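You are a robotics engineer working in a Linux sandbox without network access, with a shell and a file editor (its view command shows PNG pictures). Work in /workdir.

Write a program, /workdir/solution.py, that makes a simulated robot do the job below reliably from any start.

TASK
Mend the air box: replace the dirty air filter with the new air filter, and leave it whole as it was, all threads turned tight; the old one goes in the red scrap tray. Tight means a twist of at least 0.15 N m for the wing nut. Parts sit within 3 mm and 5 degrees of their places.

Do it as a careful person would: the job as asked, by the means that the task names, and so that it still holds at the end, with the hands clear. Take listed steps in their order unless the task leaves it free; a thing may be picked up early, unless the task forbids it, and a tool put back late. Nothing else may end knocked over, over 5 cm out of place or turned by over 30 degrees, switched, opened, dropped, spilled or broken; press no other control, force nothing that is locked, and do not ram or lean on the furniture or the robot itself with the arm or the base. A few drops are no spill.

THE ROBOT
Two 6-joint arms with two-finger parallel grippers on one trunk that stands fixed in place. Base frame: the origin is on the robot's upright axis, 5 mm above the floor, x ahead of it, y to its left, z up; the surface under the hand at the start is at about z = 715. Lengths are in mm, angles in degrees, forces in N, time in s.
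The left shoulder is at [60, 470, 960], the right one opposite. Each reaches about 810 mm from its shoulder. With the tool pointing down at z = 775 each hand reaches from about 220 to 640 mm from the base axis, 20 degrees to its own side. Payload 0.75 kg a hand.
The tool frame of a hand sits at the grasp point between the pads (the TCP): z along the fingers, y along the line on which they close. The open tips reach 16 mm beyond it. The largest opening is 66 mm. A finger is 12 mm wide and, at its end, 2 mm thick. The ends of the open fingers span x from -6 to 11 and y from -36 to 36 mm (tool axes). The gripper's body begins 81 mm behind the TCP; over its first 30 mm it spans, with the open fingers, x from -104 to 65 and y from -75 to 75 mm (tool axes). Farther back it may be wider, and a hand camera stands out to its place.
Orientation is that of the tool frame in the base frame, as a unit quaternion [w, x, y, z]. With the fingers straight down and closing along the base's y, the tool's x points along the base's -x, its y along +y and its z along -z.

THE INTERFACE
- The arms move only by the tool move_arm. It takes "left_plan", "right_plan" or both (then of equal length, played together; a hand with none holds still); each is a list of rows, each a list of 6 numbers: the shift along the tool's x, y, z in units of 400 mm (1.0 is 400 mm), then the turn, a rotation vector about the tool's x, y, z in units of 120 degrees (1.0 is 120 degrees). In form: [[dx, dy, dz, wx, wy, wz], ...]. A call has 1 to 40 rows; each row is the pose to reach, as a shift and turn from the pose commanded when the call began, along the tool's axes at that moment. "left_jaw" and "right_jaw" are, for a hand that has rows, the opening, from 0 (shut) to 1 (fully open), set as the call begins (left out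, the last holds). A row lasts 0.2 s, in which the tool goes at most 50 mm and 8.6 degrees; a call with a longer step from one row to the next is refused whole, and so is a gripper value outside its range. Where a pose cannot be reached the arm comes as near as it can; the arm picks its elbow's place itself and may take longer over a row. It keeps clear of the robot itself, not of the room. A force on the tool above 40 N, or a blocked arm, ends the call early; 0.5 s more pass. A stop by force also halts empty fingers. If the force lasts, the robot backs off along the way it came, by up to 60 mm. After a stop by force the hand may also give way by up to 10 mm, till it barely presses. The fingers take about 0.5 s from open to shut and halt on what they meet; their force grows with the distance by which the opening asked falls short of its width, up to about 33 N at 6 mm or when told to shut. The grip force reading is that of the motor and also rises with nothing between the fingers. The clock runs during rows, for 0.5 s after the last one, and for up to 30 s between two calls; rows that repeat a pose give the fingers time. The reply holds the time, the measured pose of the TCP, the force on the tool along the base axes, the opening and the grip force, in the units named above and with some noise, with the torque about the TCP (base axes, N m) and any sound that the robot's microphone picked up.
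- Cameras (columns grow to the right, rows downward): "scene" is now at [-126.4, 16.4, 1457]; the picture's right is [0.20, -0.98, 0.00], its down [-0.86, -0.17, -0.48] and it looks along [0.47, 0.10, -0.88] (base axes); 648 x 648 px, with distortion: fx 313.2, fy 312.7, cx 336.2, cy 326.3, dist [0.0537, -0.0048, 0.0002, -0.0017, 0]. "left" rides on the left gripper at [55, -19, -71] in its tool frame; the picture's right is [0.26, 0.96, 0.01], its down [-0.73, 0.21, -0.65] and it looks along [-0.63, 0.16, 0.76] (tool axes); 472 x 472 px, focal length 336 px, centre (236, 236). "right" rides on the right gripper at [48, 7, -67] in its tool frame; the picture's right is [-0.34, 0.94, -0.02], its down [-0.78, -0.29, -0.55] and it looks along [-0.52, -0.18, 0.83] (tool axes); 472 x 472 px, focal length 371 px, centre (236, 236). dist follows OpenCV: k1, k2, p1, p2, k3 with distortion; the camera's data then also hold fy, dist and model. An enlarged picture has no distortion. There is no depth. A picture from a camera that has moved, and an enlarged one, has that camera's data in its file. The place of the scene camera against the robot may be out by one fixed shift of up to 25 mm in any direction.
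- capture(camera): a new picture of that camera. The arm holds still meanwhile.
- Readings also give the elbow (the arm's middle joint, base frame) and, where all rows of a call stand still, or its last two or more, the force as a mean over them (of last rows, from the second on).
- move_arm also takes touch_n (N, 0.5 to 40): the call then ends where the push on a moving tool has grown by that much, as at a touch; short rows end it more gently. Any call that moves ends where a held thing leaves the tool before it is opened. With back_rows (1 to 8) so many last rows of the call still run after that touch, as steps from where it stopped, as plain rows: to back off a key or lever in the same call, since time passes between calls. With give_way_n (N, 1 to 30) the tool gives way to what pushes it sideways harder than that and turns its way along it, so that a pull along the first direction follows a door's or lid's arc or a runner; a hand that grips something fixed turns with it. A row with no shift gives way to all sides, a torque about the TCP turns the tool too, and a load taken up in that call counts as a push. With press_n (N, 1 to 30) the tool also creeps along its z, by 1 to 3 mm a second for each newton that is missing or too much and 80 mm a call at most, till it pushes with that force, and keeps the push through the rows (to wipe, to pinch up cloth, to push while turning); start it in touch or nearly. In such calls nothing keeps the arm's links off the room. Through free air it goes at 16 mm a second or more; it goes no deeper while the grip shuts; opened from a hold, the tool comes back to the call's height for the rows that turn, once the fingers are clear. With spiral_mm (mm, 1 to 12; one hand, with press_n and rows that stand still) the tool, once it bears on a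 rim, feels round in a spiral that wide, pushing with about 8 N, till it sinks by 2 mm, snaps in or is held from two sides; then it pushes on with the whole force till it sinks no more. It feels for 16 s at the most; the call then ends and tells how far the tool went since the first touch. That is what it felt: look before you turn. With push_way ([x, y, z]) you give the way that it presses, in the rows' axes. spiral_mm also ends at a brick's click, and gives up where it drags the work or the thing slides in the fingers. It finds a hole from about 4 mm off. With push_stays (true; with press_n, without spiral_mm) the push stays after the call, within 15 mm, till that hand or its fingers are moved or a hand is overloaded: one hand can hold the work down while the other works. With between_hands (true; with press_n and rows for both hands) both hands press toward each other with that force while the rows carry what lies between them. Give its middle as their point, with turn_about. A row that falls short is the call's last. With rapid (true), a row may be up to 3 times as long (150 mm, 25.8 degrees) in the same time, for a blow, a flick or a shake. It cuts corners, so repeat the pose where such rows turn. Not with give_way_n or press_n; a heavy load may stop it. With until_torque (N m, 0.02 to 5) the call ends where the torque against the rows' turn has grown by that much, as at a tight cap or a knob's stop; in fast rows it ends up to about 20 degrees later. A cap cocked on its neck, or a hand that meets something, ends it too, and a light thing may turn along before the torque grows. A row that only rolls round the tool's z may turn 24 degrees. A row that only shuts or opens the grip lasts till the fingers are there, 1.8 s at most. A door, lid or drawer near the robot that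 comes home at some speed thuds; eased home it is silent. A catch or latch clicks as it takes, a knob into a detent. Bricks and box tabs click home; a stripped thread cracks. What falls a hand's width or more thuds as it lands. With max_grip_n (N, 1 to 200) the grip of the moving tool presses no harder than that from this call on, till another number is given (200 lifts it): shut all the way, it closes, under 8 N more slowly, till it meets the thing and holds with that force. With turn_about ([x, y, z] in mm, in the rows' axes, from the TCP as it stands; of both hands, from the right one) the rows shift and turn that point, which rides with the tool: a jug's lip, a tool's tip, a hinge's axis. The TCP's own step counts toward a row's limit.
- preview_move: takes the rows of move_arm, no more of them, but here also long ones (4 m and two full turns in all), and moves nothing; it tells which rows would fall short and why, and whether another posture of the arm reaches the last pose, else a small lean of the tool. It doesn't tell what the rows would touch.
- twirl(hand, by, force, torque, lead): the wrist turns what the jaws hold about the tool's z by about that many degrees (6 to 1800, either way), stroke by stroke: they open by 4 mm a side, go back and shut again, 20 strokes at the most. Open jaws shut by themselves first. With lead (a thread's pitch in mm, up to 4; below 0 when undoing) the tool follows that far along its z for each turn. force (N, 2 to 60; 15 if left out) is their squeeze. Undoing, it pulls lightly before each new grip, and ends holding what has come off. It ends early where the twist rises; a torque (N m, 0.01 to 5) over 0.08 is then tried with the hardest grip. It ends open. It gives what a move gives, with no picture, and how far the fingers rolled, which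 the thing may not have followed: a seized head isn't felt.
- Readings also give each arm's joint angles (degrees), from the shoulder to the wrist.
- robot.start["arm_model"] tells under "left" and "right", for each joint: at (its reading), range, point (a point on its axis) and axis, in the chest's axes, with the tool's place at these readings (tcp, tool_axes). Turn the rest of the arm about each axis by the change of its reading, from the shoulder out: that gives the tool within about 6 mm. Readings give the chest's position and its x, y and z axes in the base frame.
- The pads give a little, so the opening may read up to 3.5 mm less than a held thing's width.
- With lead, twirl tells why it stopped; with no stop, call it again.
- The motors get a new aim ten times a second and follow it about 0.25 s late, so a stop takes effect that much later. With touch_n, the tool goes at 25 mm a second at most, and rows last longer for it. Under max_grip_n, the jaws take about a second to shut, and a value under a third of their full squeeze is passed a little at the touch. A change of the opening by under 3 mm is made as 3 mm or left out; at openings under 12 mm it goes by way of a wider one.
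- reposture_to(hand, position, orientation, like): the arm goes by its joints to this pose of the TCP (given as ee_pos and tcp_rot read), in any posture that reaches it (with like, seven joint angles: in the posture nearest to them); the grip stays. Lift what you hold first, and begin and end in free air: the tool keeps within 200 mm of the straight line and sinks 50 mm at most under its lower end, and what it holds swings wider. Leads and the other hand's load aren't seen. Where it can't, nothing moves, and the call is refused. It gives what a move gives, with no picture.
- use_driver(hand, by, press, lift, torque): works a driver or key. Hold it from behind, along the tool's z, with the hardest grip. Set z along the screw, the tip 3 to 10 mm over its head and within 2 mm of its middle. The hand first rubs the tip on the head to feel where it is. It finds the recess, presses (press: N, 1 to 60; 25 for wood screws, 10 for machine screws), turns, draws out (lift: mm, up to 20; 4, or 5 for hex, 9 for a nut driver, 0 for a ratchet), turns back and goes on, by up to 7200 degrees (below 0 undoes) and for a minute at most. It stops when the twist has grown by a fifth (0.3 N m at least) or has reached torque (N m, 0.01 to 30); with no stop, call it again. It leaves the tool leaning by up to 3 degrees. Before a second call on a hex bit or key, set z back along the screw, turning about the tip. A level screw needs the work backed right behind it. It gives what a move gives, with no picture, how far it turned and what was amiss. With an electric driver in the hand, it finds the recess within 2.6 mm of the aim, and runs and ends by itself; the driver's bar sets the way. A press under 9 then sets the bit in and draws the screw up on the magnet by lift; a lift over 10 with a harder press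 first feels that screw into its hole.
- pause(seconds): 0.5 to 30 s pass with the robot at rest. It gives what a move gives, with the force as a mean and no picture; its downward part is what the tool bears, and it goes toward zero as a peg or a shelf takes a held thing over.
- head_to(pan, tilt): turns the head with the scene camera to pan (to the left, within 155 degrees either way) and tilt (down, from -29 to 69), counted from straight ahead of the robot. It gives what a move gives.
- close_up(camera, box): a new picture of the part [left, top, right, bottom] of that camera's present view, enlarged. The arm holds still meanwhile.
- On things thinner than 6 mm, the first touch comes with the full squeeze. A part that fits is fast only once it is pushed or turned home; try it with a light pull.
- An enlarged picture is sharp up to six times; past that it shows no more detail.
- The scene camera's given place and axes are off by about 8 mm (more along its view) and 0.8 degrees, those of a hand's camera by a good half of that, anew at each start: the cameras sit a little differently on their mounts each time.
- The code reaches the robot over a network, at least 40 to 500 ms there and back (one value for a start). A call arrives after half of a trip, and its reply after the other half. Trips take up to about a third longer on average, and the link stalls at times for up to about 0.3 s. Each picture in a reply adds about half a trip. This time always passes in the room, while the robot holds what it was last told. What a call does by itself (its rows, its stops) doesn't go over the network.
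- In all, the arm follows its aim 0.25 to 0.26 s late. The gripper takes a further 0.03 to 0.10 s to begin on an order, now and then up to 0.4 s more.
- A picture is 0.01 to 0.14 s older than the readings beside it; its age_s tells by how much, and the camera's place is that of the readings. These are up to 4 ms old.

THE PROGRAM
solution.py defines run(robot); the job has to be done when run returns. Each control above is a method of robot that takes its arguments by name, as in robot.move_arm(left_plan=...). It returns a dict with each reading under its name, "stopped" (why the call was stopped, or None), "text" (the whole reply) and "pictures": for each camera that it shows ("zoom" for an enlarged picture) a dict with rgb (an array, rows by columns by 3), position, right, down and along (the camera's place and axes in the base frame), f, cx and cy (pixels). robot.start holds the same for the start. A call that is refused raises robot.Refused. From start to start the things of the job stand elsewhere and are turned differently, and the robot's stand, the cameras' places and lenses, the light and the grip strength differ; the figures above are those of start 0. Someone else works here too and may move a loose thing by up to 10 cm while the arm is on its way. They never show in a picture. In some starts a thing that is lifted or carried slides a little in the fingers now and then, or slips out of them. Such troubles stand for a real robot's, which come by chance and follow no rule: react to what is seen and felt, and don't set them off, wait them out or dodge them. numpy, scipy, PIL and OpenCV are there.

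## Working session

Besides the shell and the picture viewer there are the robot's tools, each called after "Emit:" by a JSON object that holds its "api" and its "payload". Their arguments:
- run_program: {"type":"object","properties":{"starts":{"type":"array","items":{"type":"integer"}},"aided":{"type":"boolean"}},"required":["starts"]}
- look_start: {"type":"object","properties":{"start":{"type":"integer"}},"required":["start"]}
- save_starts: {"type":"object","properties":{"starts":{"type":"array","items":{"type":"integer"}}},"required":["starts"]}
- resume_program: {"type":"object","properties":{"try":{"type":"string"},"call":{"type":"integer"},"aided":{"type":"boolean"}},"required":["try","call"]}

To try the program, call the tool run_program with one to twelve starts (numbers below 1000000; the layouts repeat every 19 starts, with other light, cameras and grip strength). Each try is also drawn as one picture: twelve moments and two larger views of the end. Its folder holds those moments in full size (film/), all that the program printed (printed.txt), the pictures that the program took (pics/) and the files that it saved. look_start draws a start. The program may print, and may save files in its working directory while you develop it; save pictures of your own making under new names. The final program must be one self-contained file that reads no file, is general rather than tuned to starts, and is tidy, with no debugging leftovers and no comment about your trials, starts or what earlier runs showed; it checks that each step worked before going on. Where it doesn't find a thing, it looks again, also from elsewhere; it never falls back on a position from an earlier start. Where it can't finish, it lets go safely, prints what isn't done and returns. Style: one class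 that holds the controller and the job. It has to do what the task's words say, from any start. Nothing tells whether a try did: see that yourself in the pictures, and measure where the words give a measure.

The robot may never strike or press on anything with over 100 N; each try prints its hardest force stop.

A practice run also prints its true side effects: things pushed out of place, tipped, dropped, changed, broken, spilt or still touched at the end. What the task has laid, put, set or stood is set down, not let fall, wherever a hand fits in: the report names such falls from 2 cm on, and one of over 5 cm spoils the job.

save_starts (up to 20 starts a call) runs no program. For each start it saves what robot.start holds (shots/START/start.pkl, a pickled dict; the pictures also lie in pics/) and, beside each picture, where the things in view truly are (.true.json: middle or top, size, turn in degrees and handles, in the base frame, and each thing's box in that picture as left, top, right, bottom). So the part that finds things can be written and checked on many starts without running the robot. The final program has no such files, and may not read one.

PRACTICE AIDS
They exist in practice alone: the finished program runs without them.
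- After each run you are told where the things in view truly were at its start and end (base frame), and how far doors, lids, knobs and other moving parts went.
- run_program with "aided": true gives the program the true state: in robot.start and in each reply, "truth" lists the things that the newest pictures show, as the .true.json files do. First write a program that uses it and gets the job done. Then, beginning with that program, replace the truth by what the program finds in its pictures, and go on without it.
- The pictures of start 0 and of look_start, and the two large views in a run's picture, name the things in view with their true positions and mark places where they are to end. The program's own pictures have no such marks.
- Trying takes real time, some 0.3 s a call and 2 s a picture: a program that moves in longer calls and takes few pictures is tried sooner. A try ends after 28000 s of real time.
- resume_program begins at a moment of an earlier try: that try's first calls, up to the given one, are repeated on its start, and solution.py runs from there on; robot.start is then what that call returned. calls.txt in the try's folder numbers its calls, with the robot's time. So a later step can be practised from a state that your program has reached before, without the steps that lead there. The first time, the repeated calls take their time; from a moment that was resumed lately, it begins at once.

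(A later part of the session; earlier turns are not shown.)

```bash
cd /workdir && sed -n 420,800p src/b_job.py
```

```text
        return self.box.pose @ inv(box) @ (foot @ inv(found) if quality > GOOD_FIT else np.eye(4)) @ seen

    def observe(self):
        """Move the held part's reckoned pose to where the resting cameras' rays meet; tells whether any saw it."""
        reckoned = self.tool() @ self.hold
        guess, self.box.where = self.link @ reckoned, None
        sightings = [(view, seen) for view in self.views for seen in [self.watch(view, guess)] if seen is not None]
        if not self.box.where:
            self.lose(self.box)
        weight, pull, middle = np.diag([0.1, 0.1, 1, 0.2, 0.2, 0.2]), np.zeros(6), (guess @ self.held.middle)[:3, 3]
        for view, seen in sightings:
            ray = middle - view.pose[:3, 3]
            along = np.outer(ray, ray) / (ray @ ray)
            trust = block_diag(6 * (np.eye(3) - along), 0.5 * np.eye(3) + 4 * along)
            weight += trust
            pull += trust @ np.r_[(seen @ self.held.middle)[:3, 3] - middle, turn_of(seen @ inv(guess))]
        self.link = nudged(guess, np.linalg.solve(weight, pull), middle) @ inv(reckoned)
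        return bool(sightings)

    def view_box(self, span=15, spin=6):
        """Look at the whole box from over one of its ends."""
        views = [self.reachable(self.box.pose @ turn(z=yaw) @ shift(z=190) @ DOWN @ shift(x=35), self.box.pose[:3, 3])
                 for yaw in (0, 180)]
        self.travel(min(views, key=lambda view: abs(self.roll(view))))
        return self.expect(self.box, span, spin)

    def spot(self, item, pic, guesses, span, step):
        """Search a picture for a thing that stands on the table, and check the likely places in enlargements."""
        model, best = self.model_of(item), (None, GOOD_FIT)
        doubt = [8, 8, 12 if self.box.pose is None else 0.05, 0.1, 0.1, 8]
        for guess in search([pic], model, guesses, span, step):
            found = match([self.close_up(pic, guess @ shift(z=30), 150)], model, turned(guess, 12, 6), 25, 3, doubt)
            best = max(best, found, key=lambda result: result[1])
            if best[1] > 0.72:
                break
        if best[0] is not None:
            self.note(item, level(best[0]))
        return best[0] is not None

    def survey(self):
        """With the arms aside, find the things and the free table."""
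        for arm in self.arms:
            self.arm = arm
            self.stow()

        def spotted(item):
            table_z = ROUGH_TABLE if self.box.pose is None else self.box.pose[2, 3]
            guesses = [shift(470, y, table_z) @ turn(z=yaw) for y in (-270, 270) for yaw in range(0, 180, 10)]
            return self.spot(item, self.overview, guesses, 270, 8)

        for pan, tilt in ((0, 55), (25, 48), (-25, 48)):
            self.call("head_to", pan=pan, tilt=tilt)
            self.overview = self.overlook()
            missing = [item.name for item in (self.box, self.new, self.tray) if not spotted(item)]
            if not missing:
                break
        else:
            raise RuntimeError(f"cannot find the {' and the '.join(missing)}")
        self.chart_table()
        seen = self.box.pose
        self.note(self.box, shift(z=max(ROUGH_TABLE - seen[2, 3], 0)) @ seen)  # too high is safe, too low is not
        for arm in sorted(self.arms, key=lambda each: -norm(each.shoulder - seen[:3, 3])):
            self.calibrate(arm, yaw_of(seen))
        self.stow()
        found = self.box.pose
        self.spot(self.box, self.close_up(self.overview, seen, 200), [seen], 30, 6)
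        if apart(self.box.pose, seen) > 10:
            raise InterruptedError("the air box has been moved")
        change = shift(*(found - seen)[:3, 3])
        self.overview = moved(self.overview, change)
        for item in (self.box, self.new, self.tray):
            self.note(item, change @ item.pose)
        hide(self.overview.whole, DECK, inv(change))
        self.chart_table()
        return True

    def calibrate(self, arm, box_yaw):
        """Place the hand's camera by the fingertips in its picture, and level and align the hand by the box."""
        self.use(arm)
        best = (arm.mount, 0.0)
        bearing = stance(arm, self.box.pose @ DOWN)[1]
        for roll in (0, 70, -70, 140):
            view = shift(*self.box.pose[:3, 3]) @ turn(z=bearing + roll) @ shift(z=175) @ DOWN @ shift(x=50)
            self.travel(self.reachable(view, self.box.pose[:3, 3]))
            pose, quality = match([self.hand_picture(mask=False)], fingers(self.reading("opening")),
                                  [self.tool() @ shift(z=depth) for depth in range(-14, 15, 2)], 15, 1,
                                  [5, 5, 5, 0.005, 0.005, 0.005])
            best = max(best, (inv(pose) @ self.tool() @ arm.mount, quality), key=lambda result: result[1])
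            if quality > 0.85:
                break
        arm.mount = shift(*best[0][:3, 3])
        self.view_box(span=50, spin=12)
        change = np.r_[0, 0, 0, 0, 0, wrap(box_yaw - yaw_of(self.box.pose))]
        arm.skew = nudged(arm.skew, change)
        self.note(self.box, nudged(self.box.pose, change, self.tool()[:3, 3]))

    def seek(self, item):
        """The pose of a part that was let go, dropped or moved: sought where it was last, and ever further around."""
        model = self.model_of(item)
        size, step = (80, 2.5) if item.model is NUT else (130, 6)
        floor = shift(*(item.pose @ item.middle)[:2, 3], self.box.pose[2, 3]) @ turn(z=yaw_of(item.pose))
        twins = [other.pose for other in self.parts if other.model is item.model and other.where]

        def look(pose, span):
            return [self.screen(self.close_up(view, pose, span), item, pose) for view in self.views]

        def lying(attitudes):
            return [pose for attitude in attitudes for pose in turned(floor, 84, 12) @ resting(item.model, attitude)]

        near = [shift(z=-drop) @ pose for drop in (0, 4, 8) for pose in turned(item.pose, 84 * (item.model is NUT), 12)]
        best = match(look(item.pose, size), model, near, 12, 2, [5] * 6, 8)
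        for span, rises in ((130, [0]), (75, range(0, 81, 10 if item.model is NUT else 16)), (330, [0])):
            if best[1] > 0.65:
                break
            pics = [self.close_up(view, floor, span + size - 40) for view in self.views]
            guesses = [floor] if item.model is NUT else lying(item.leanings if len(rises) > 1 else item.rests)
            guesses = [shift(z=rise) @ guess for rise in rises for guess in guesses]
            for place in search(pics, LUMP if item.model is NUT else model, guesses, span, step):
                if best[1] <= 0.65 and all(apart(place, twin) > 20 for twin in twins):
                    ways = [shift(*((place - pose) @ item.middle)[:3, 3]) @ pose for pose in lying(item.rests + item.leanings)]
                    found = match(look(place, size), model, [place] + ways, 3 * step, 0.6 * step, [5, 5, 5, 8, 8, 8], 8)
                    best = max(best, found, key=lambda result: result[1])
        if best[1] < GOOD_FIT:
            raise RuntimeError(f"cannot find the {item.name}")
        return best[0]

    def find(self, item):
        """Find a thing with the arms aside, and note where it rests."""
        item.where = None
        if item.seat is None:
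            self.stow()
            if not any(self.spot(item, self.close_up(view, item.pose, span + 100), turned(item.pose, 80, 10), span, 6)
                       for span in (130, 300) for view in (self.overview, *self.views)):
                raise RuntimeError(f"cannot find the {item.name}")
            item.where = "table"
            return
        self.step_back()
        item.pose, item.where = self.seek(item), "astray"
        error, in_tray = inv(self.box.pose @ item.seat) @ item.pose, inv(self.tray.pose) @ item.pose @ item.middle
        if item.model is NUT:
            seated = norm(error[:2, 3]) < 3 and error[2, 3] < 2.5 and tilt_of(error) < 15
        else:
            seated = norm(error[:3, 3]) < 3.3 and max(tilt_of(error), abs(wrap(yaw_of(error), 180))) < 3.3
        if seated:
            item.where = "box"
        elif (abs(in_tray[:3, 3]) < [75, 55, 43]).all():
            item.where = "tray"

    # ------------------------------------------------------------ planning

    def chart_table(self):
        """Chart the bare table: the smooth area that the things stand on, and what the box hides or shades of it."""
        pic = self.overview
        pixels = project(pic, np.dstack([GRID, np.full(GRID.shape[:2], self.box.pose[2, 3])]))

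        def behind(item, margin=50):
            shapes = [silhouette(pic, part[0]) for part in placed(self.model_of(item), item.pose)]
            hidden = sample(np.float32(np.any(shapes, axis=0)), pixels) > 0.5
            return grown(hidden, 20) + grown(footprint(apply(item.pose, item.room)), margin) > 0

        shades = cv2.GaussianBlur(np.dstack([sample(pic.planes[cue], pixels) for cue in (LIGHT, RED, BLUE)]), (0, 0), 0.8)
        smooth = cv2.morphologyEx(shades, cv2.MORPH_GRADIENT, np.ones((3, 3))).max(2) < 0.13
        smooth &= GRID[..., 0] > DECK_EDGE + 70  # the deck hides what is nearer
        standing = (self.box, self.tray, self.new)
        between = smooth & footprint(np.vstack([apply(item.pose, item.room) for item in standing]))
        between &= ~np.any([behind(item, 0) for item in standing], axis=0)
        smooth &= (shades - np.median(shades[between], axis=0) < [0.33, 0.2, 0.2]).all(2)
        labels = cv2.connectedComponents(np.uint8(smooth), connectivity=4)[1]
        bare = np.isin(labels, np.flatnonzero(np.bincount(labels[between & smooth]) > 25))
        hull = footprint(np.vstack([GRID[bare], *(apply(item.pose, item.room)[:, :2] for item in (self.box, self.new))]))
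        self.table = bare | hull & (behind(self.box) | (grown(footprint(apply(self.new.pose, self.new.room)), 25) > 0))
        unknown = ~(self.table | behind(self.tray) | behind(self.new)) & (np.cumsum(bare, 1) > 0)
        self.tall = grown(grown(~unknown, 30) == 0, 30) > 0

    def heights(self, planning=False):
        """A chart of how high things reach; for planning, with large strange things and with things yet to be parked."""
        table_z = self.box.pose[2, 3]
        chart = np.where(self.table, table_z, table_z + 45)
        chart[GRID[..., 0] <= DECK_EDGE] = DECK_TOP
        if planning:
            chart[self.tall] = table_z + 180
        for item in self.things:
            poses = [item.pose] * (item.where not in (None, "hand"))
            for pose in poses + [item.spot] * (planning and item is self.cover and item.spot is not None):
                for points, _, _ in placed(self.model_of(item), pose):
                    chart = np.maximum(chart, footprint(points) * points[:, 2].max())
        return np.float32(chart)

    def grasps(self, grips):
        """Each arm with each tool pose that puts the pads on one of these grips."""
        tools = [grip @ turn(z=flip) @ DOWN @ shift(x=-PAD_CENTRE) for grip in grips for flip in (0, 180)]
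        return list(itertools.product(self.arms, tools))

    @staticmethod
    def strain(arm, tools, heights, most_lean, most_excess):
        """What each tool pose costs in stretch, roll, lean and nearness to other things."""
        axes = arm.skew[:3, :3].T @ tools[:, :3, :3]
        wrists = tools[:, :3, 3] - TOOL_LENGTH * axes[:, :, 2] - arm.shoulder
        excess = np.maximum(norm(wrists + [0, 0, 20], axis=1) - EASY_REACH, norm(wrists, axis=1) + 3 - full_reach(wrists))
        rolls = abs(wrap(np.degrees(np.arctan2(axes[:, 1, 0] + axes[:, 0, 1], axes[:, 0, 0] - axes[:, 1, 1])
                                    - np.arctan2(-wrists[:, 1], -wrists[:, 0]))))
        straight = (axes[:, :, 2] * wrists).sum(1) / norm(wrists, axis=1) > 0.65
        points = HAND[6:] @ tools[:, :3, :3].transpose(0, 2, 1) + tools[:, None, :3, 3]
        crowding = np.clip(sample(heights, cells(points)) + 10 - points[..., 2], 0, 25).sum(1)
        leans = np.degrees(np.arccos(np.clip(-tools[:, 2, 2], -1, 1)))
        too_far = excess > most_excess * (norm(tools[:, :3, 3] - arm.shoulder, axis=1) < LEANING_REACH)
        barred = (too_far | (excess < -380) | (rolls > ROLL_LIMIT - 10) | straight
                  | (leans > most_lean) | (leans > 24) & (crowding > 15))
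        return (0.5 * np.maximum(excess + 50, 0) + 10 * np.maximum(excess, 0) + 0.05 * rolls + 3 * crowding
                + leans * (3 + leans / 12) + IMPOSSIBLE * barred)

    def free_spots(self, item, near, arms):
        """Poses on the bare table with room for a thing and about within these arms' reach, and their costs."""
        free = self.table.copy()
        for other in self.things:
            lying = other.where in ("table", "astray")
            reserved = other.spot is not None and not (other.model is item.model is FILTER)
            for pose in ([other.pose] * lying + [other.spot] * reserved) * (other is not item):
                free &= ~footprint(apply(pose, other.room))
        clearance = cv2.distanceTransform(np.uint8(free), cv2.DIST_L2, 3) * CELL
        places = GRID[::2, ::2]
        stretch = np.max([norm(places - arm.shoulder[:2], axis=2) for arm in arms], axis=0)
        found = [] if item.spot is None else [(150, *item.spot[:2, 3], yaw_of(item.spot))]
        for yaw in range(0, 180, 15):
            rim = np.int32(np.round(apply(turn(z=yaw), item.room)[:, :2] / CELL) + 24)
            shape = cv2.fillConvexPoly(np.zeros((49, 49), np.uint8), cv2.convexHull(rim), 1)
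            margin = cv2.erode(clearance, shape)[::2, ::2]
            cost = (0.2 * norm(places - near[:2, 3], axis=2) + 2 * np.maximum(30 - margin, 0)
                    + 0.3 * np.maximum(stretch - 540, 0))
            usable = (margin > 0) & (stretch < EASY_REACH + 3.5 * (item.lean - 8))
            found += [(price, *place, yaw) for price, place in zip(cost[usable], places[usable])]
        found = sorted(found)[:1500]
        poses = [shift(x, y, self.box.pose[2, 3]) @ turn(z=yaw + flip) for _, x, y, yaw in found for flip in (0, 180)]
        return np.reshape(poses, (-1, 4, 4)), np.repeat([entry[0] for entry in found], 2)

    def route(self, item, where):
        """The arm, grasp and goal that take a thing to a place, or to the table for another grasp to go on from.

        Returns these and the kind of place of that goal.
        """
        heights = grown(self.heights(planning=True), 15)

        def costs(options, poses, most_lean=62, most_excess=0):
            return np.array([self.strain(arm, np.array(poses) @ grasp, heights, most_lean, most_excess)
                             for arm, grasp in options])

        source = self.tool() @ self.hold if item is self.held else item.pose
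        toppled = bool(tilt_of(source) > 48)
        if item is self.held:
            starts, taking = [(self.arm, inv(self.hold))], np.zeros((1, 1))
        else:
            starts = self.grasps(item.grips + item.side_grips * toppled)
            taking = costs(starts, [source], 50, 0 if item.where == "box" else 110)
            taking += [[2 * DETOUR * sum(np.allclose(grasp, other) for other in item.failed)] for _, grasp in starts]

        def cheapest(kind, poses, extra, *limits):
            swings = np.degrees(np.arccos(np.clip(np.array(poses)[:, :3, 0] @ source[:3, 0], -1, 1)))
            total = taking + costs(starts, poses, *limits) + 0.1 * swings + extra
            if not total.size or total.min() >= cost:
                return plan, cost
            start, goal = np.unravel_index(total.argmin(), total.shape)
            return (*starts[start], poses[goal], kind), total.min()

        plan, cost, near, arms = None, IMPOSSIBLE, source, [starts[taking.argmin()][0]]
        onward, giving = self.grasps(item.grips), None
        if where != "table":
            goals, extra = self.goals(item, where)
            limits = (35, 110) if where == "tray" else (item.lean, 5 * (item is self.held))
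            toward = (self.overview.pose - goals[0])[:2, 3]
            facing = np.array([toward / norm(toward) @ (np.array(goals) @ grasp)[:, :2, :2] for _, grasp in starts])
            hiding = 40 - 40 * abs(facing).min(2) - 8 * facing[..., 0]  # what the hand hides from the scene camera
            plan, cost = cheapest(where, goals, extra + hiding, *limits)
            giving = costs(onward, goals, *limits).min(1, keepdims=True) + DETOUR
            near, arms = goals[0], arms + [onward[giving.argmin()][0]]
        if not plan and toppled:
            spots, extra = (np.concatenate(each) for each in zip(*(self.free_spots(item, source, [arm]) for arm in self.arms)))
            tipped, lying = (np.vstack([spots @ resting(item.model, turn(tilt)) for tilt in tilts])
                             for tilts in ((30, -30), (90, -90)))
            plan, cost = cheapest("astray", tipped, np.tile(extra, 2))
            if not plan and item.side_grips and len(spots):
                steep = self.grasps([grip for grip in item.side_grips if item.model is FILTER or tilt_of(grip) < 65])
                righting = costs(steep, tipped).min(1, keepdims=True) + costs(steep, lying, 50)
                plan, cost = cheapest("astray", lying, np.tile(extra, 2) + righting.min(0))
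        elif cost > DETOUR and not toppled:
            spots, extra = self.free_spots(item, near, arms)
            plan, cost = cheapest("table", spots, extra + (0 if giving is None else (giving + costs(onward, spots)).min(0)))
        if not plan:
            raise RuntimeError(f"there is no way to take the {item.name} to the {where}")
        return plan

    def goals(self, item, where):
        """The poses that a thing may end at in the box or in the tray, and their costs."""
        if where == "box":
            period = 15 if item.model is NUT else 180 if item.model is FILTER else 360
            return [self.box.pose @ item.seat @ turn(z=yaw) for yaw in range(0, 360, period)], 0
        inside = [(x, y, yaw, resting(item.model, rest)) for x in (-15, 0, 15) for y in (-15, 0, 15)
                  for yaw in range(0, 360, 15) for rest in item.rests if abs(y) + 23 * abs(np.sin(np.radians(yaw))) < 24]
        return ([self.tray.pose @ shift(x, y, 4) @ turn(z=yaw) @ rest for x, y, yaw, rest in inside],
                [abs(x) + 2 * abs(y) + 50 * abs(np.sin(np.radians(yaw))) for x, y, yaw, _ in inside])

    def reserve_spots(self):
        """Set table room aside for all that has to be put down; tells whether the job can be done so."""
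        for part in self.parts:
            part.spot = None
        try:
            for part, where in zip(self.parts, ("tray", "box", "table", "table", "table")):
                goal, kind = self.route(part, where)[2:]
                part.spot = goal if kind == "table" else None
        except RuntimeError:
            return False
        return True

    def stretch(self, arm, pose):
        """How far the wrist is from the shoulder with the tool upright over a nut at this pose."""
        return norm(pose[:3, 3] + [0, 0, 40] + TOOL_LENGTH * arm.skew[2, :3] - arm.shoulder)

    def working_place(self):
        """The nearest place for the box at which the hands can do the job."""
        home = self.box.pose
        blocked = ~self.table & ~footprint(apply(home, self.box.room))
        for move in sorted(itertools.product(range(-150, 151, 10), repeat=2), key=norm):
            pose, margin = shift(*move) @ home, 12 if any(move) else 6
            if any(min(self.stretch(arm, pose @ nut.seat) for arm in self.arms) > EASY_REACH - margin for nut in self.nuts):
                continue
            swept = footprint(np.vstack([apply(each, self.box.room) for each in (home, pose)]))
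            if (swept & blocked).any():
                continue
            self.note(self.box, pose)
            workable = self.reserve_spots()
            self.note(self.box, home)
            if workable:
                return pose
        raise RuntimeError("the box cannot be brought within reach")

    # ------------------------------------------------------------ handling

    def close_in(self, item, grasp, gap=66):
        """Bring the open fingers round a thing, looking at it on the way."""
        planned = item.pose
        if self.reading("opening") < 63:
            self.jaws(66)
        view = self.reachable(planned @ grasp @ shift(20, 0, -75), planned[:3, 3])
        self.travel(view)
        self.settle(view, 8, 20)
        self.expect(item, 30, 12)
        if apart(item.pose, planned) > 35 or norm(turn_of(item.pose @ inv(planned))) > 20:
            raise InterruptedError(f"the {item.name} lies otherwise than planned for")
        self.settle(item.pose @ grasp @ shift(z=-36), 3)
        if gap < 66:
            self.jaws(gap)
        self.expect(item)
        goal = self.reachable(item.pose @ grasp)
        if apart(goal @ shift(z=-27), self.tool()) > 22:
            raise InterruptedError(f"the {item.name} has moved")
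        self.settle(goal @ shift(z=-27), 2)
        for depth in (18, 9, 0):
            height = self.lower(goal @ shift(z=-depth))
            if height > (5 if depth else 6):
                item.failed.append(grasp)
                raise InterruptedError(f"the fingers met something at the {item.name}")
        self.settle(shift(z=height * (height > 2.5)) @ goal)

    def holds(self, width):
        return abs(self.reading("opening") - width) < max(4, width / 6)

    def grip(self, width):
        self.jaws(0)
        return self.holds(width)

    def take(self, item):
        """Note that a thing is in the fingers, which have drawn it to their middle."""
        self.held, self.hold, item.where, item.failed = item, inv(self.tool()) @ item.pose, "hand", []
        middle = (self.hold @ item.middle)[:3, 3]
        across = self.hold[:3, abs(self.hold[1, :3]).argmax()]
        squaring = np.degrees(np.arcsin(np.cross(across, [0, np.sign(across[1]), 0])))
        self.hold = nudged(self.hold, np.r_[0, -middle[1], 0, squaring], middle)

    def release(self):
        item, self.held = self.held, None
        item.pose, item.where = self.tool() @ self.hold, "table"
        self.ease()
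```

```bash
cd /workdir && sed -n 800,1200p src/b_job.py
```

```text
        self.ease()
        self.let_go()

    def let_go(self):
        self.jaws(min(self.reading("opening") + 20, 66))

    def withdraw(self):
        self.move(self.tool() @ shift(z=-35), 8)

    def pick(self, item, grasp):
        width = item.widths[abs(grasp[:3, 1]).argmax()]
        self.close_in(item, grasp, width + 20 if item.model is NUT else 66)
        if not self.grip(width):
            item.where = None
            item.failed.append(grasp)
            raise InterruptedError(f"the fingers missed the {item.name}")
        self.take(item)
        self.move(shift(z=18) @ self.tool(), 4)

    def set_down(self, item, goal, kind):
        """Carry the held thing to a place on the table or in the tray and stand it there."""
        middle = (goal @ item.middle)[:3, 3]
        self.travel(shift(z=20) @ self.reachable(goal @ inv(self.hold), middle), 20)
        self.sight_hold()
        if kind == "tray":
            self.check_tray()
        target = self.reachable(goal @ inv(self.hold), middle)
        target = shift(z=corners(item.model, goal)[:, 2].min() - corners(item.model, target @ self.hold)[:, 2].min()) @ target
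        self.settle(shift(z=min(45 if kind == "tray" else 25, (self.tool() - target)[2, 3])) @ target, 3)
        if self.lower(target, 16) > (23 if kind == "tray" else 11):
            self.table, item.spot = self.table & ~footprint(corners(item.model, goal)), None
            self.tray.where = None if kind == "tray" else "table"
            self.withdraw()
            raise InterruptedError(f"something lies where the {item.name} was to go")
        self.release()
        self.withdraw()
        item.spot = None
        if kind == "table":
            item.pose = level(item.pose)
            self.expect(item, 12, 0, 0.3)
        else:
            self.find(item)

    def check_tray(self):
        """Make sure that the tray has stayed where it was."""
        for view in self.views:
            pic = self.close_up(view, self.tray.pose, 150)
            hide(pic, fingers(66) + PALM + placed(self.held.model, self.hold), self.tool())
            pose, quality = match([pic], TRAY, [self.tray.pose], 30, 3, [8, 8, 0.05, 0.1, 0.1, 4])
            if quality > GOOD_FIT and apart(pose, self.tray.pose) < 22:
                return
        self.lose(self.tray)

    def insert(self, item, seat):
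        """Line the held part up with its seat and lower it; where it catches, lift it and feel around."""
        def tool_at(offset, height):
            tool = inv(self.link) @ shift(*offset, height) @ self.box.pose @ seat @ inv(self.hold)
            if tilt_of(tool @ DOWN) > item.lean + 4 or norm(turn_of(self.reachable(tool) @ inv(tool))) > 3 + height / 4:
                raise InterruptedError(f"the {item.name} sits askew in the fingers")
            return tool

        def line_up(offset, height, tolerance):
            for _ in range(4):
                self.settle(tool_at(offset, height), 0.8 * tolerance, 5)
                if not self.observe() or abs((self.tool() - tool_at(offset, height)) @ self.hold @ foot)[:2].max() < tolerance:
                    return

        foot = np.c_[item.model[0][0][:28], np.ones(28)].T
        self.link = np.eye(4)
        self.travel(tool_at((0, 0), item.catch + 22), 20)
        height = (self.tool() - tool_at((0, 0), 0))[2, 3]
        self.sight_hold()
        line_up((0, 0), height, 4)
        if self.lower(tool_at((0, 0), item.catch + 8)) > 5:
            self.box.where = None
            raise InterruptedError(f"the {item.name} met something over its seat")
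        for offset in PROBES:
            line_up(offset, item.catch + 3, 0.8)
            self.lower(tool_at(offset, 0), 1)
            before = self.hold
            self.sight_hold()
            seen = self.observe()
            if not seen:
                self.hold = min(before, self.hold, key=lambda hold: hold[2, 3])
            error = inv(self.box.pose @ seat) @ self.link @ self.tool() @ self.hold
            if max(error[2, 3], (error @ foot)[2].max() - 2) < item.catch / 2 and not (seen and norm(error[:2, 3]) > 3):
                return
            self.move(shift(z=max(item.catch + 5 - error[2, 3], 4)) @ self.tool(), 3)
        raise InterruptedError(f"the {item.name} does not go into its seat")

    def transfer(self, item, where):
        """Take a thing one leg toward a place; tells whether it is there."""
        if item.where == where:
            return True
        if where != "table":
            self.step_back()
        arm, grasp, goal, kind = self.route(item, where)
        self.use(arm)
        anchor = self.tray if kind == "tray" else self.box
        relative = inv(anchor.pose) @ goal
        if not self.held and kind == "tray":
            self.travel(self.reachable(shift(z=130) @ goal @ grasp @ shift(x=45), goal[:3, 3]))
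            self.expect(self.tray, 30, 12)
            self.tray.pose = level(shift(z=(self.box.pose - self.tray.pose)[2, 3]) @ self.tray.pose)
        if item.model is NUT and item.where == "box":
            self.unscrew(item)
            goal = self.route(item, where)[2]
        elif not self.held:
            hid_box = item.where == "astray" and apart(item.pose, self.box.pose) < 100
            self.pick(item, grasp)
            if hid_box and kind == "box":
                return False
        if kind != "box":
            self.set_down(item, anchor.pose @ relative if kind == "tray" else goal, kind)
            return item.where == where
        self.insert(item, relative)
        self.release()
        if item.model is NUT:
            self.note(self.box, shift(*(item.pose - self.link @ item.pose)[:3, 3]) @ self.box.pose)
            item.where = "box"
        else:
            item.pose = self.link @ item.pose
            self.withdraw()
            self.find(item)
        return item.where == where

    def slide_box(self, way):
        """Slide the shut box over the table by its tube; way is a shift and a turn."""
        ends = self.box.pose, nudged(self.box.pose, way)
        self.use(min(self.arms, key=lambda arm: max(self.stretch(arm, pose) for pose in ends)))
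        self.view_box()
        start = self.box.pose
        heading = np.degrees(np.arctan2(way[1], way[0])) - yaw_of(start)
        grasps = [shift(z=100) @ turn(z=heading + flip) @ DOWN @ shift(x=-PAD_CENTRE) for flip in (90, 270)]
        self.close_in(self.box, min(grasps, key=lambda grasp: abs(self.roll(start @ grasp))))
        self.jaws(0)
        gripped = self.tool()
        target = nudged(level(gripped @ DOWN) @ DOWN, way, self.box.pose[:3, 3])
        with suppress(InterruptedError):  # friction alone can stop an outstretched arm
            self.move(target, 4)
            self.move(shift(*(target - self.tool())[:2, 3]) @ target, 4)
        way = slide_between(gripped, self.tool())
        self.note(self.box, nudged(self.box.pose, way))
        self.drawn += way
        self.ease()
        self.jaws(66)
        self.withdraw()
        self.view_box(span=25, spin=12)
        self.drawn += slide_between(start, self.box.pose) - way

    # ------------------------------------------------------------ the wing nuts

    def on_nut(self, nut, grasp, way):
        """Of the two upright tool poses for a grasp of a nut, the one that leaves the wrist most roll this way."""
        poses = [level(nut.pose) @ turn(z=flip) @ grasp for flip in (0, 180)]
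        return min(poses, key=lambda pose: way * self.roll(pose) + 1000 * (abs(self.roll(pose)) > ROLL_LIMIT - 10))

    def face_nut(self, nut, grasp, way):
        """With the fingers round a nut on its stud: open, wind the wrist back, look, and get ready to grip.

        Each grip drags the loose box a little toward the hand, so the hand stays on the side that it came from.
        """
        if self.reading("opening") < WING_SPAN + 11:
            self.jaws(WING_SPAN + 14)
        self.spin(self.roll(self.on_nut(nut, grasp, way)) - self.roll(self.tool()))
        nut.pose = level(nut.pose)
        self.expect(nut, 5, 90, 0.3)
        creep = (nut.pose - self.box.pose @ nut.seat)[:2, 3]
        goal = shift(*np.clip(-0.3 * creep, -1, 1)) @ self.on_nut(nut, grasp, way)
        if abs(self.roll(goal) - self.roll(self.tool())) > 15:
            self.spin(self.roll(goal) - self.roll(self.tool()))
        self.settle(goal)

    def grip_wings(self, nut, way):
        self.face_nut(nut, WING_GRASP, way)
        return self.grip(WING_SPAN)

    def wrench(self, nut, way, strokes):
        """Inch a nut round by its body, the fingers' edges behind its wings; tells whether it got tight."""
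        self.face_nut(nut, nut.grips[0] @ turn(z=22 * way) @ DOWN @ shift(x=-PAD_CENTRE), way)
        if not self.grip(nut.widths[1]):
            return False
        self.ease()
        twists = [0, 0]
        for _ in range(strokes):
            angle = -way * (5 if max(twists[-2:]) < TIGHT / 2 else 2.5)
            step = shift(x=PAD_CENTRE) @ turn(z=angle) @ shift(x=-PAD_CENTRE)
            if self.play([[*step[:3, 3], 0, 0, angle]]) or abs(self.reading("opening") - nut.widths[1]) > 7:
                break
            twists.append(self.reading("ft_torque")[2])
            if np.mean(twists[-3:]) > TIGHT or twists[-1] > 1.35 * TIGHT:
                return True
        return False

    def roll_left(self, way):
        return min(180, ROLL_LIMIT - way * self.roll(self.tool()))

    def centre_camera(self, nut):
        """Refine the camera's place against the roll axis from two looks at a nut, half a turn apart."""
        places = []
        for roll in (90, -90):
            self.spin(roll - self.roll(self.tool()))
            self.expect(nut, 5, 0, 0.3)
            places.append(apply(nut.pose, [0, 0, 9]))
        error = self.tool()[:3, :3].T @ (places[1] - places[0]) / 2
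        self.arm.mount = shift(*np.clip(-error[:2], -2, 2)) @ self.arm.mount

    def reach_nut(self, nut):
        """Come down round a nut that is on its stud."""
        self.use(min(self.arms, key=lambda arm: self.stretch(arm, nut.pose)))
        pic = self.view_box()
        self.sight(nut, 4, 90, 0.3, pic)
        grasp = min((self.on_nut(nut, WING_GRASP, way) for way in (1, -1)), key=lambda pose: abs(self.roll(pose)))
        self.travel(shift(z=30) @ grasp)
        self.settle(shift(z=30) @ grasp, 2)
        pic = self.expect(self.box, 6, 0)
        if not self.sight(nut, 6, 90, 0.3, pic):
            nut.where = None
            raise InterruptedError(f"the {nut.name} is not on its stud")
        self.jaws(WING_SPAN + 14)
        grasp = frame((nut.pose @ WING_GRASP)[:3, 3], grasp)
        self.settle(shift(z=18) @ grasp, 1.5)
        self.lower(grasp)
        self.settle(grasp)
        self.centre_camera(nut)

    def unscrew(self, nut):
        """Turn a nut off in half turns and lift it clear of its stud."""
        self.reach_nut(nut)
        self.wrench(nut, 1, 8)
        undone = 0
        for _ in range(30):
            if not self.grip_wings(nut, 1):
                continue
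            hold, angle = inv(self.tool()) @ nut.pose, self.roll_left(1)
            self.ease()
            self.spin(angle)
            nut.pose = self.tool() @ hold
            if not self.holds(WING_SPAN):
                continue
            undone += angle
            if undone > 360 * THREAD + 90:
                low = self.tool()
                self.move(shift(z=8) @ low, 2)
                if (self.tool() - low)[2, 3] > 4:
                    nut.pose = self.tool() @ hold
                    self.take(nut)
                    return
                self.move(low, 2)
        raise RuntimeError(f"the {nut.name} does not come off")

    def screw_on(self, nut):
        """Run a nut down that rests on its stud between the open fingers, and tighten it."""
        rises = []
        for _ in range(36):
            if not self.grip_wings(nut, -1):
                continue
            rises.append((nut.pose - self.box.pose @ nut.seat)[2, 3] + THREAD)
            hold, angle = inv(self.tool()) @ nut.pose, self.roll_left(-1)
            if len(rises) < 3 or rises[-1] > rises[0] - 0.7:
                self.move(shift(z=-2) @ self.tool(), 2)
            else:
                self.ease()
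            if len(rises) < 2 * THREAD - 2:
                stopped = self.spin(-angle, 15, until_torque=0.15)
            else:
                stopped = any(self.spin(-angle / 2, 3, until_torque=0.1) for _ in range(2))
            nut.pose = self.tool() @ hold
            if (stopped or not self.holds(WING_SPAN)) and self.wrench(nut, -1, 26):
                break
        else:
            nut.where = None
            raise InterruptedError(f"the {nut.name} does not get tight")
        self.jaws(WING_SPAN + 14)
        self.ease()
        self.withdraw()
        self.sight(self.box, 15)

    def fasten(self, nut):
        """Take a nut one leg toward being tight on its stud; tells whether it is."""
        if nut.where == "box":
            self.reach_nut(nut)
        if not self.transfer(nut, "box"):
            return False
        self.screw_on(nut)
        self.find(nut)
        if nut.where == "box" and (nut.pose - self.box.pose @ nut.seat)[2, 3] > 2.5 - THREAD:
            self.transfer(nut, "table")  # it has jammed before its seat
        return nut.where == "box"

    # ------------------------------------------------------------ the whole job

    def back_off(self):
        """Take empty fingers away from whatever they were at."""
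        if self.arm.out and not self.held:
            self.ease()
            self.let_go()
            self.withdraw()

    def persist(self, step, *arguments):
        """Repeat a step till it is done, starting over when a thing slips, is moved or catches."""
        troubled = False
        for _ in range(10):
            try:
                if troubled:
                    self.back_off()
                for item in self.things:
                    if item.where is None:
                        self.find(item)
                if step(*arguments):
                    return
                troubled = False
            except InterruptedError as trouble:
                print(f"Starting over, as {trouble}.")
                troubled = True
        raise RuntimeError("it failed too often")

    def draw_near(self):
        """Slide the box to where the hands can do the job; tells whether it is there."""
        start, place = self.box.pose, self.working_place()
        if apart(place, start) > 1:
            self.slide_box(np.r_[(place - start)[:3, 3], 0, 0, 0])
        return apart(place, start) <= 1

    def push_back(self):
        """Slide the box back by as much as it was drawn near; tells whether that is done."""
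        if max(norm(self.drawn[:2]), abs(self.drawn[5])) > 15:
            self.slide_box(-self.drawn)
            return False
        self.stow()
        return True

    def give_up(self):
        """Put down what is held and take the arm to its rest."""
        troubles = (InterruptedError, RuntimeError, self.robot.Refused)
        with suppress(*troubles):
            if self.held:
                self.transfer(self.held, "table")
        with suppress(*troubles):
            if self.held:
                self.lower(shift(z=(self.box.pose - self.tool() @ self.hold)[2, 3]) @ self.tool())
                self.release()
                self.withdraw()
        with suppress(*troubles):
            self.back_off()
            self.stow()

    def run(self):
        steps = [("find the things", self.survey),
                 ("bring the box within reach", self.draw_near),
                 *((f"take off the {part.name}", self.transfer, part, "table") for part in (*self.nuts, self.cover)),
                 ("put the dirty filter in the scrap tray", self.transfer, self.old, "tray"),
                 *((f"fit the {part.name}", self.transfer, part, "box") for part in (self.new, self.cover)),
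                 *((f"tighten the {nut.name}", self.fasten, nut) for nut in self.nuts),
                 ("leave the box where it stood", self.push_back)]
        for index, (_, *step) in enumerate(steps):
            try:
                self.persist(*step)
            except (RuntimeError, self.robot.Refused) as trouble:
                self.give_up()
                print(f"Stopped, as {trouble}. Not done: {'; '.join(step[0] for step in steps[index:])}.")
                return
        print("The new filter is in, the box is shut and tight, and the dirty filter is in the scrap tray.")


def run(robot):
    AirBoxRepair(robot).run()
```

```bash
cd /workdir && cat src/c_debug.py; cat mk.sh; cat dev/ed.py; cat dev/st.py; cat dev/sk.py; cat dev/L.sh; ls
```

```text
# ======================= DEBUG =======================
import pickle as _pk, traceback as _tb, time as _time, sys as _sys
np.set_printoptions(precision=1,suppress=True,linewidth=220)
_LOG=open('log.txt','w'); _J=[None]; _N=[0]; _C=[0]; _REC=[]; _P=[0]
def log(*a): print(f'[{_C[0]}]',*[('['+' '.join('%g'%(round(v,1)+0) for v in x)+']') if isinstance(x,np.ndarray) and x.ndim==1 else x for x in a],file=_LOG,flush=True)
def v6(T): return np.r_[T[:3,3],turn_of(T)]
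def v4(T): return np.r_[T[:3,3],yaw_of(T),tilt_of(T)]
_picture=picture
def picture(data,*a):
    p=_picture(data,*a); p.rgb=data['rgb']; p.call=_C[0]; p.idx=_P[0]; _P[0]+=1; return p
_match=match
def match(pics,model,guesses,*a):
    t=_time.process_time(); T,q=_match(pics,model,guesses,*a); f=_sys._getframe(1)
    if f.f_code.co_name.startswith('<'): f=f.f_back
    it=f.f_locals.get('item') or _J[0].held
    tag=f.f_code.co_name+'_'+(it.name.replace(' ','').replace('wing','')[:8] if it else '')
    _shot(pics,model,T,q,tag,guesses[0],_time.process_time()-t); return T,q
_fit=fit
def fit(pics,model,guess,*a):
    T,q=_fit(pics,model,guess,*a); f=_sys._getframe(1)
    if f.f_code.co_name.startswith('watch'): _shot(pics,model,T,q,'wfit_'+('stud' if len(model)==2 else 'nut' if model is NUT else 'box'),guess)
    return T,q
def _shot(pics,model,T,q,tag,g,t=0):
    ims=[]
    for pic in pics:
        im=(255*(pic.rgb[...,::-1]/255.)**.65).astype(np.uint8); im[pic.clear<.5,2]=70; k=708/len(im); im=cv2.resize(im,(708,708),interpolation=cv2.INTER_CUBIC)
        for u in (traced(pic,model,T)[1]+.5)*k-.5:
            if abs(u).max()<5000: cv2.circle(im,tuple(np.round(u*16).astype(int)),16,(0,255,0),-1,cv2.LINE_AA,4)
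        ims.append(im)
    cv2.imwrite(f'{_N[0]:03d}_{tag}.jpg',np.hstack(ims)); log(f'  #{_N[0]} {tag} {"".join(p.camera[0] for p in pics)} q {q:.2f}',v4(T),'chg',np.r_[(T-g)[:3,3],turn_of(T@inv(g))],'%.0fs'%t if t>3 else '')
    _REC.append(dict(n=_N[0],tag=tag,T=T,g=g,q=q,model=model,tool=_J[0].tool(),opening=_J[0].reading('opening'),truth=_J[0].state.get('truth'),box=_J[0].box.pose,pics=[dict(call=pic.call,idx=pic.idx,cam=pic.pose,f=pic.focal,c=pic.centre,clear=np.packbits(pic.clear>.5)) for pic in pics])); _N[0]+=1
def _strip(p):
    if p is None: return None
    w=SimpleNamespace(**{k:v for k,v in vars(p.whole).items() if k not in ('planes','colours','rgb','whole')}); w.clear=np.float16(w.clear); w.whole=w
    return moved(w,p.fix)
def _light(s):
    arms=[SimpleNamespace(**{**vars(a),'view':_strip(a.view)}) for a in s.arms]
    return dict(arms=arms,arm=arms[s.arm.name=='right'],overview=_strip(s.overview),views=[_strip(v) for v in s.views])
def _wrap(name,after=None):
    f=getattr(AirBoxRepair,name)
    def g(self,*a,**k):
        d=[getattr(x,'name',x) for x in a if not isinstance(x,np.ndarray) and not hasattr(x,'planes') and not callable(x)]
        if after is None: log(name,*d,self.arm.name,'t',self.state['time'])
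        if name in ('persist','insert','set_down','screw_on','find') and after is None: _pk.dump({k:v for k,v in vars(self).items() if k not in ('robot','state')}|_light(self),open(f'state_{_C[0]}.pk','wb'))
        try: r=f(self,*a,**k)
        except Exception as e:
            if name in ('transfer','screw_on','slide_box','find','survey') and after is None: log('!!',name,repr(e),'\n      TRUTH',_tr(self,'filter','nut','cover','black air','scrap tray'))
            raise
        if after: 
            t=after(self,r,*a)
            if t is not None: log('  '+name,*t)
        return r
    setattr(AirBoxRepair,name,g)
def _tr(s,*names): return [(t['name'],t['centre'],t['yaw'],t['tilt']) for t in s.state.get('truth',[]) if any(n in t['name'] for n in names)]
for _n in 'persist screw_on slide_box transfer find calibrate unscrew insert set_down check_seated close_in wrench fasten'.split():
    if hasattr(AirBoxRepair,_n): _wrap(_n)
_wrap('route',lambda s,r,*a:(a[0].name,r[0].name,'lean %.0f'%tilt_of(r[1]@DOWN),v4(r[2]),r[3]) if _sys._getframe(2).f_code.co_name!='reserve_spots' else None)
_wrap('working_place',lambda s,r:(v4(s.box.pose),v4(r),[None if p.spot is None else v4(p.spot)[[0,1,3]] for p in s.parts]))
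_wrap('lower',lambda s,r,*a:('%.1f'%r,'xy',(s.tool()-a[0])[:2,3],s.reading('wrist_force')) if len(a)>1 or r>3 else None)
_wrap('grip',lambda s,r,*a:(s.reading('opening'),s.reading('finger_force'),s.tool()[:3,3]) if a[0]!=30 or not r else None)
_wrap('play',lambda s,r,*a:('W o',s.reading('opening'),'T',s.reading('ft_torque')[2],'F',s.reading('wrist_force'),apply(s.tool(),[4.5,0,0])) if _sys._getframe(2).f_code.co_name=='wrench' else None)
def print(*a,**k):
    import builtins
    if k or a==('CRASH',): builtins.print(*a,**k)
    else: log('PRINT',*a)
_wrap('sight_hold',lambda s,r,*a:(r,v6(s.hold@s.held.grips[0]@DOWN)[:3],'tilt',lean_of(s.hold@DOWN)[:2]))
def _rel(s,it):
    tr=s.state.get('truth',[]); b=[t for t in tr if t['name']=='black air box']; out=[]
    for t in tr:
        if b and it.name.split()[0].replace('first','wing').replace('second','wing') in t['name']:
            out.append(np.r_[apply(turn(z=-yaw_of(s.box.pose)-wrap(b[0]['yaw']-yaw_of(s.box.pose),180)),np.subtract(t['centre'],b[0]['centre']))+[0,0,45.6]-(it.seat@it.middle)[:3,3],wrap(t['yaw']-b[0]['yaw'],180),t['tilt']])
    return min(out,key=lambda v:norm(v[:3])) if out else ''
_wrap('observe',lambda s,r,*a:(r,v4(inv(s.box.pose@s.held.seat)@s.link@s.tool()@s.hold),'true',_rel(s,s.held),'link',(s.link@s.tool()-s.tool())[:3,3]))
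_wrap('find',lambda s,r,it:(it.where,) if it.seat is None else (it.where,v4(inv(s.box.pose@it.seat)@it.pose),'true',_rel(s,it)))
_wrap('centre_camera',lambda s,r,*a:(s.arm.mount[:3,3],turn_of(s.arm.skew)))
_wrap('calibrate',lambda s,r,*a:(s.arm.mount[:3,3],turn_of(s.arm.skew)))
_wrap('spin',lambda s,r,*a:('%.0f'%a[0],'q6',s.reading('joint angles')[6],'o',s.reading('opening'),'T',s.reading('ft_torque')[2],'F',s.reading('wrist_force'),s.tool()[:3,3]) if s.reading('opening')<36 else None)
_wrap('settle',lambda s,r,*a:('poor',v6(inv(s.reachable(a[0]))@s.tool())) if norm((inv(s.reachable(a[0]))@s.tool())[:3,3]*[1,1,.6])>(a[1] if len(a)>1 else 1) else None)
_call=AirBoxRepair.call
def _c(self,control,**k):
    r=_call(self,control,**k); _C[0]+=1
    ex=[l for l in r['text'].split('\n') if l and not l.startswith(('time','left_','right_','chest','head pan','taken','stops so far')) and 'joints allow' not in l] if control=='move_arm' else []
    if ex or r['stopped']: log('  TEXT',r['stopped'],ex)
    return r
AirBoxRepair.call=_c
_TR=[]; _move=AirBoxRepair.move
def _m(self,goal,pace=30,learn=False):
    q0=self.joints(); b=self.arm.bias.copy()
    try: _move(self,goal,pace,learn)
    finally:
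        q1=self.joints(); _TR.append(dict(c=_C[0],by=_sys._getframe(1).f_code.co_name,arm=self.arm.name,q0=q0,q1=q1,qt=backward(self.arm,within_reach(self.arm,self.as_read(goal)),q1),qa=backward(self.arm,self.arm.command,q1),bias=b,F=self.reading('wrist_force'),T=self.reading('ft_torque'),J=forward(self.arm,q1)[1],miss=(self.tool()-goal)[:3,3],held=self.held and self.held.name))
AirBoxRepair.move=_m
def _restore(job,folder,n,start):
    st=_pk.load(open(f'/workdir/runs/{folder}/state_{n}.pk','rb')); vars(job).update(st)
    for x in job.filters: x.model=FILTER
    for x in job.nuts: x.model=NUT
    for p in [job.overview]+job.views+[a.view for a in job.arms]: p.clear=p.whole.clear=np.float32(p.whole.clear)
def run(robot):
    if 'arm_model' not in robot.start or 'scene' not in robot.start.get('pictures',{}):
        st=_pk.load(open('/workdir/shots/3/start.pkl','rb')); robot.start.setdefault('arm_model',st['arm_model']); robot.start['pictures']=st['pictures']
    job=_J[0]=AirBoxRepair(robot); t=_time.time()
    try: _main(job)
    except Exception: log(''.join(l for l in _tb.format_exc().splitlines(True) if not set(l.strip())<=set('~^') and ', in g' not in l and 'r=f(self' not in l)); print('CRASH')
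    finally: _pk.dump(_REC,open('rec.pk','wb')); _pk.dump(_TR,open('trace.pk','wb')); log('END real %.0f cpu %.0f'%(_time.time()-t,_time.process_time()))
def _main(job): job.run()
#!/bin/bash
cd /workdir; cat src/a_vision.py src/b_job.py src/c_debug.py "$@" > solution.py; python3 -c "import ast;ast.parse(open('/workdir/solution.py').read())"
class Ed:
    def __init__(s,f): s.f='/workdir/src/'+f; s.s=open(s.f).read()
    def rep(s,a,b):
        assert s.s.count(a)==1,(s.s.count(a),a)
        s.s=s.s.replace(a,b)
    def cut(s,a,b,new):
        i=s.s.index(a); j=s.s.index(b,i+1); s.s=s.s[:i]+new+s.s[j:]
    def save(s): open(s.f,'w').write(s.s)
import sys,glob,re
for d in sorted(glob.glob(f'/workdir/runs/{sys.argv[1]}_*'),key=lambda x:int(x.split('start')[-1])):
    L=open(d+'/log.txt').read().split('\n')
    print('==',d.split('/')[-1],L[-2][:60])
    oor=0;ins=[];tw=[];cur=None
    for i,l in enumerate(L):
        if '] insert' in l: cur=[l.split()[2][:3],0]; ins.append(cur)
        if re.match(r'\[\d+\] (check_seated|screw_on|!!|transfer)',l): cur=None
        if cur and '  lower' in l: cur[1]+=1
        if '] wrench' in l and ' -1 ' in l:
            t=[]
            for m in L[i+1:]:
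                if re.match(r'\[\d+\] \w',m): break
                x=re.search(r'play W .* T (\S+)',m)
                if x: t.append(float(x.group(1)))
            tw.append((len(t),t[-3:]))
        if '!!' in l or 'Error' in l: print('   ',l.replace('InterruptedError','')[:130])
        if 'out of reach' in l: oor+=1
        elif 'TEXT' in l and 'torque grew' not in l and 'left the tool' not in l and 'passed its limit' not in l: print('   ',l[:130])
    print('    ins',ins,'tw',tw,'oor',oor)
import sys; sys.path.insert(0,'/workdir/dev')
from vt import *
import os
np.set_printoptions(precision=2)
NAME={'seek_cover':'cover','seek_newfilte':'new air','seek_dirtyfil':'dirty','seek_firstnut':'nut','seek_secondnu':'nut'}
for d in sorted(glob.glob('/workdir/runs/03[01]_*')):
    run=d.split('/')[-1]; out=[]
    for r in recs(run):
        if r['tag'] not in NAME or r['q']<.25 or r['q']>.78: continue
        pics=rpics(r); m=NUT if 'nu' in r['tag'][-3:] else r['model']
        q=[fit([p],m,r['T'],[2]*6,(12,8,5,3))[1] for p in pics]
        tr=r['truth']; b=[t for t in tr if t['name']=='black air box']; c=[t for t in tr if NAME[r['tag']] in t['name']]
        mid=apply(r['T'],[0,0,corners(m)[:,2].max()/2])
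        e=min([(norm(mid-t['centre']),abs(wrap(t['tilt']-tilt_of(r['T']),180))) for t in c]) if c else (99,99)
        out.append('%s%d %.2f %s e%.0f/%.0f'%(r['tag'][5:8],r['n'],r['q'],np.array(q),*e))
    if out: print(run,' | '.join(out))
L () 
{ 
    awk -F'[][]' -v a=$2 -v b=$3 '($2>=a && $2<=b) || (/TRUTH/ && p>=a && p<=b){print} {if($2+0>0 && !/TRUTH/)p=$2}' runs/$1/log.txt | cut -c1-${4:-150}
}
dev
mk.sh
pics
runs
shots
solution.py
src
src_018
src_027
src_029
start0
```

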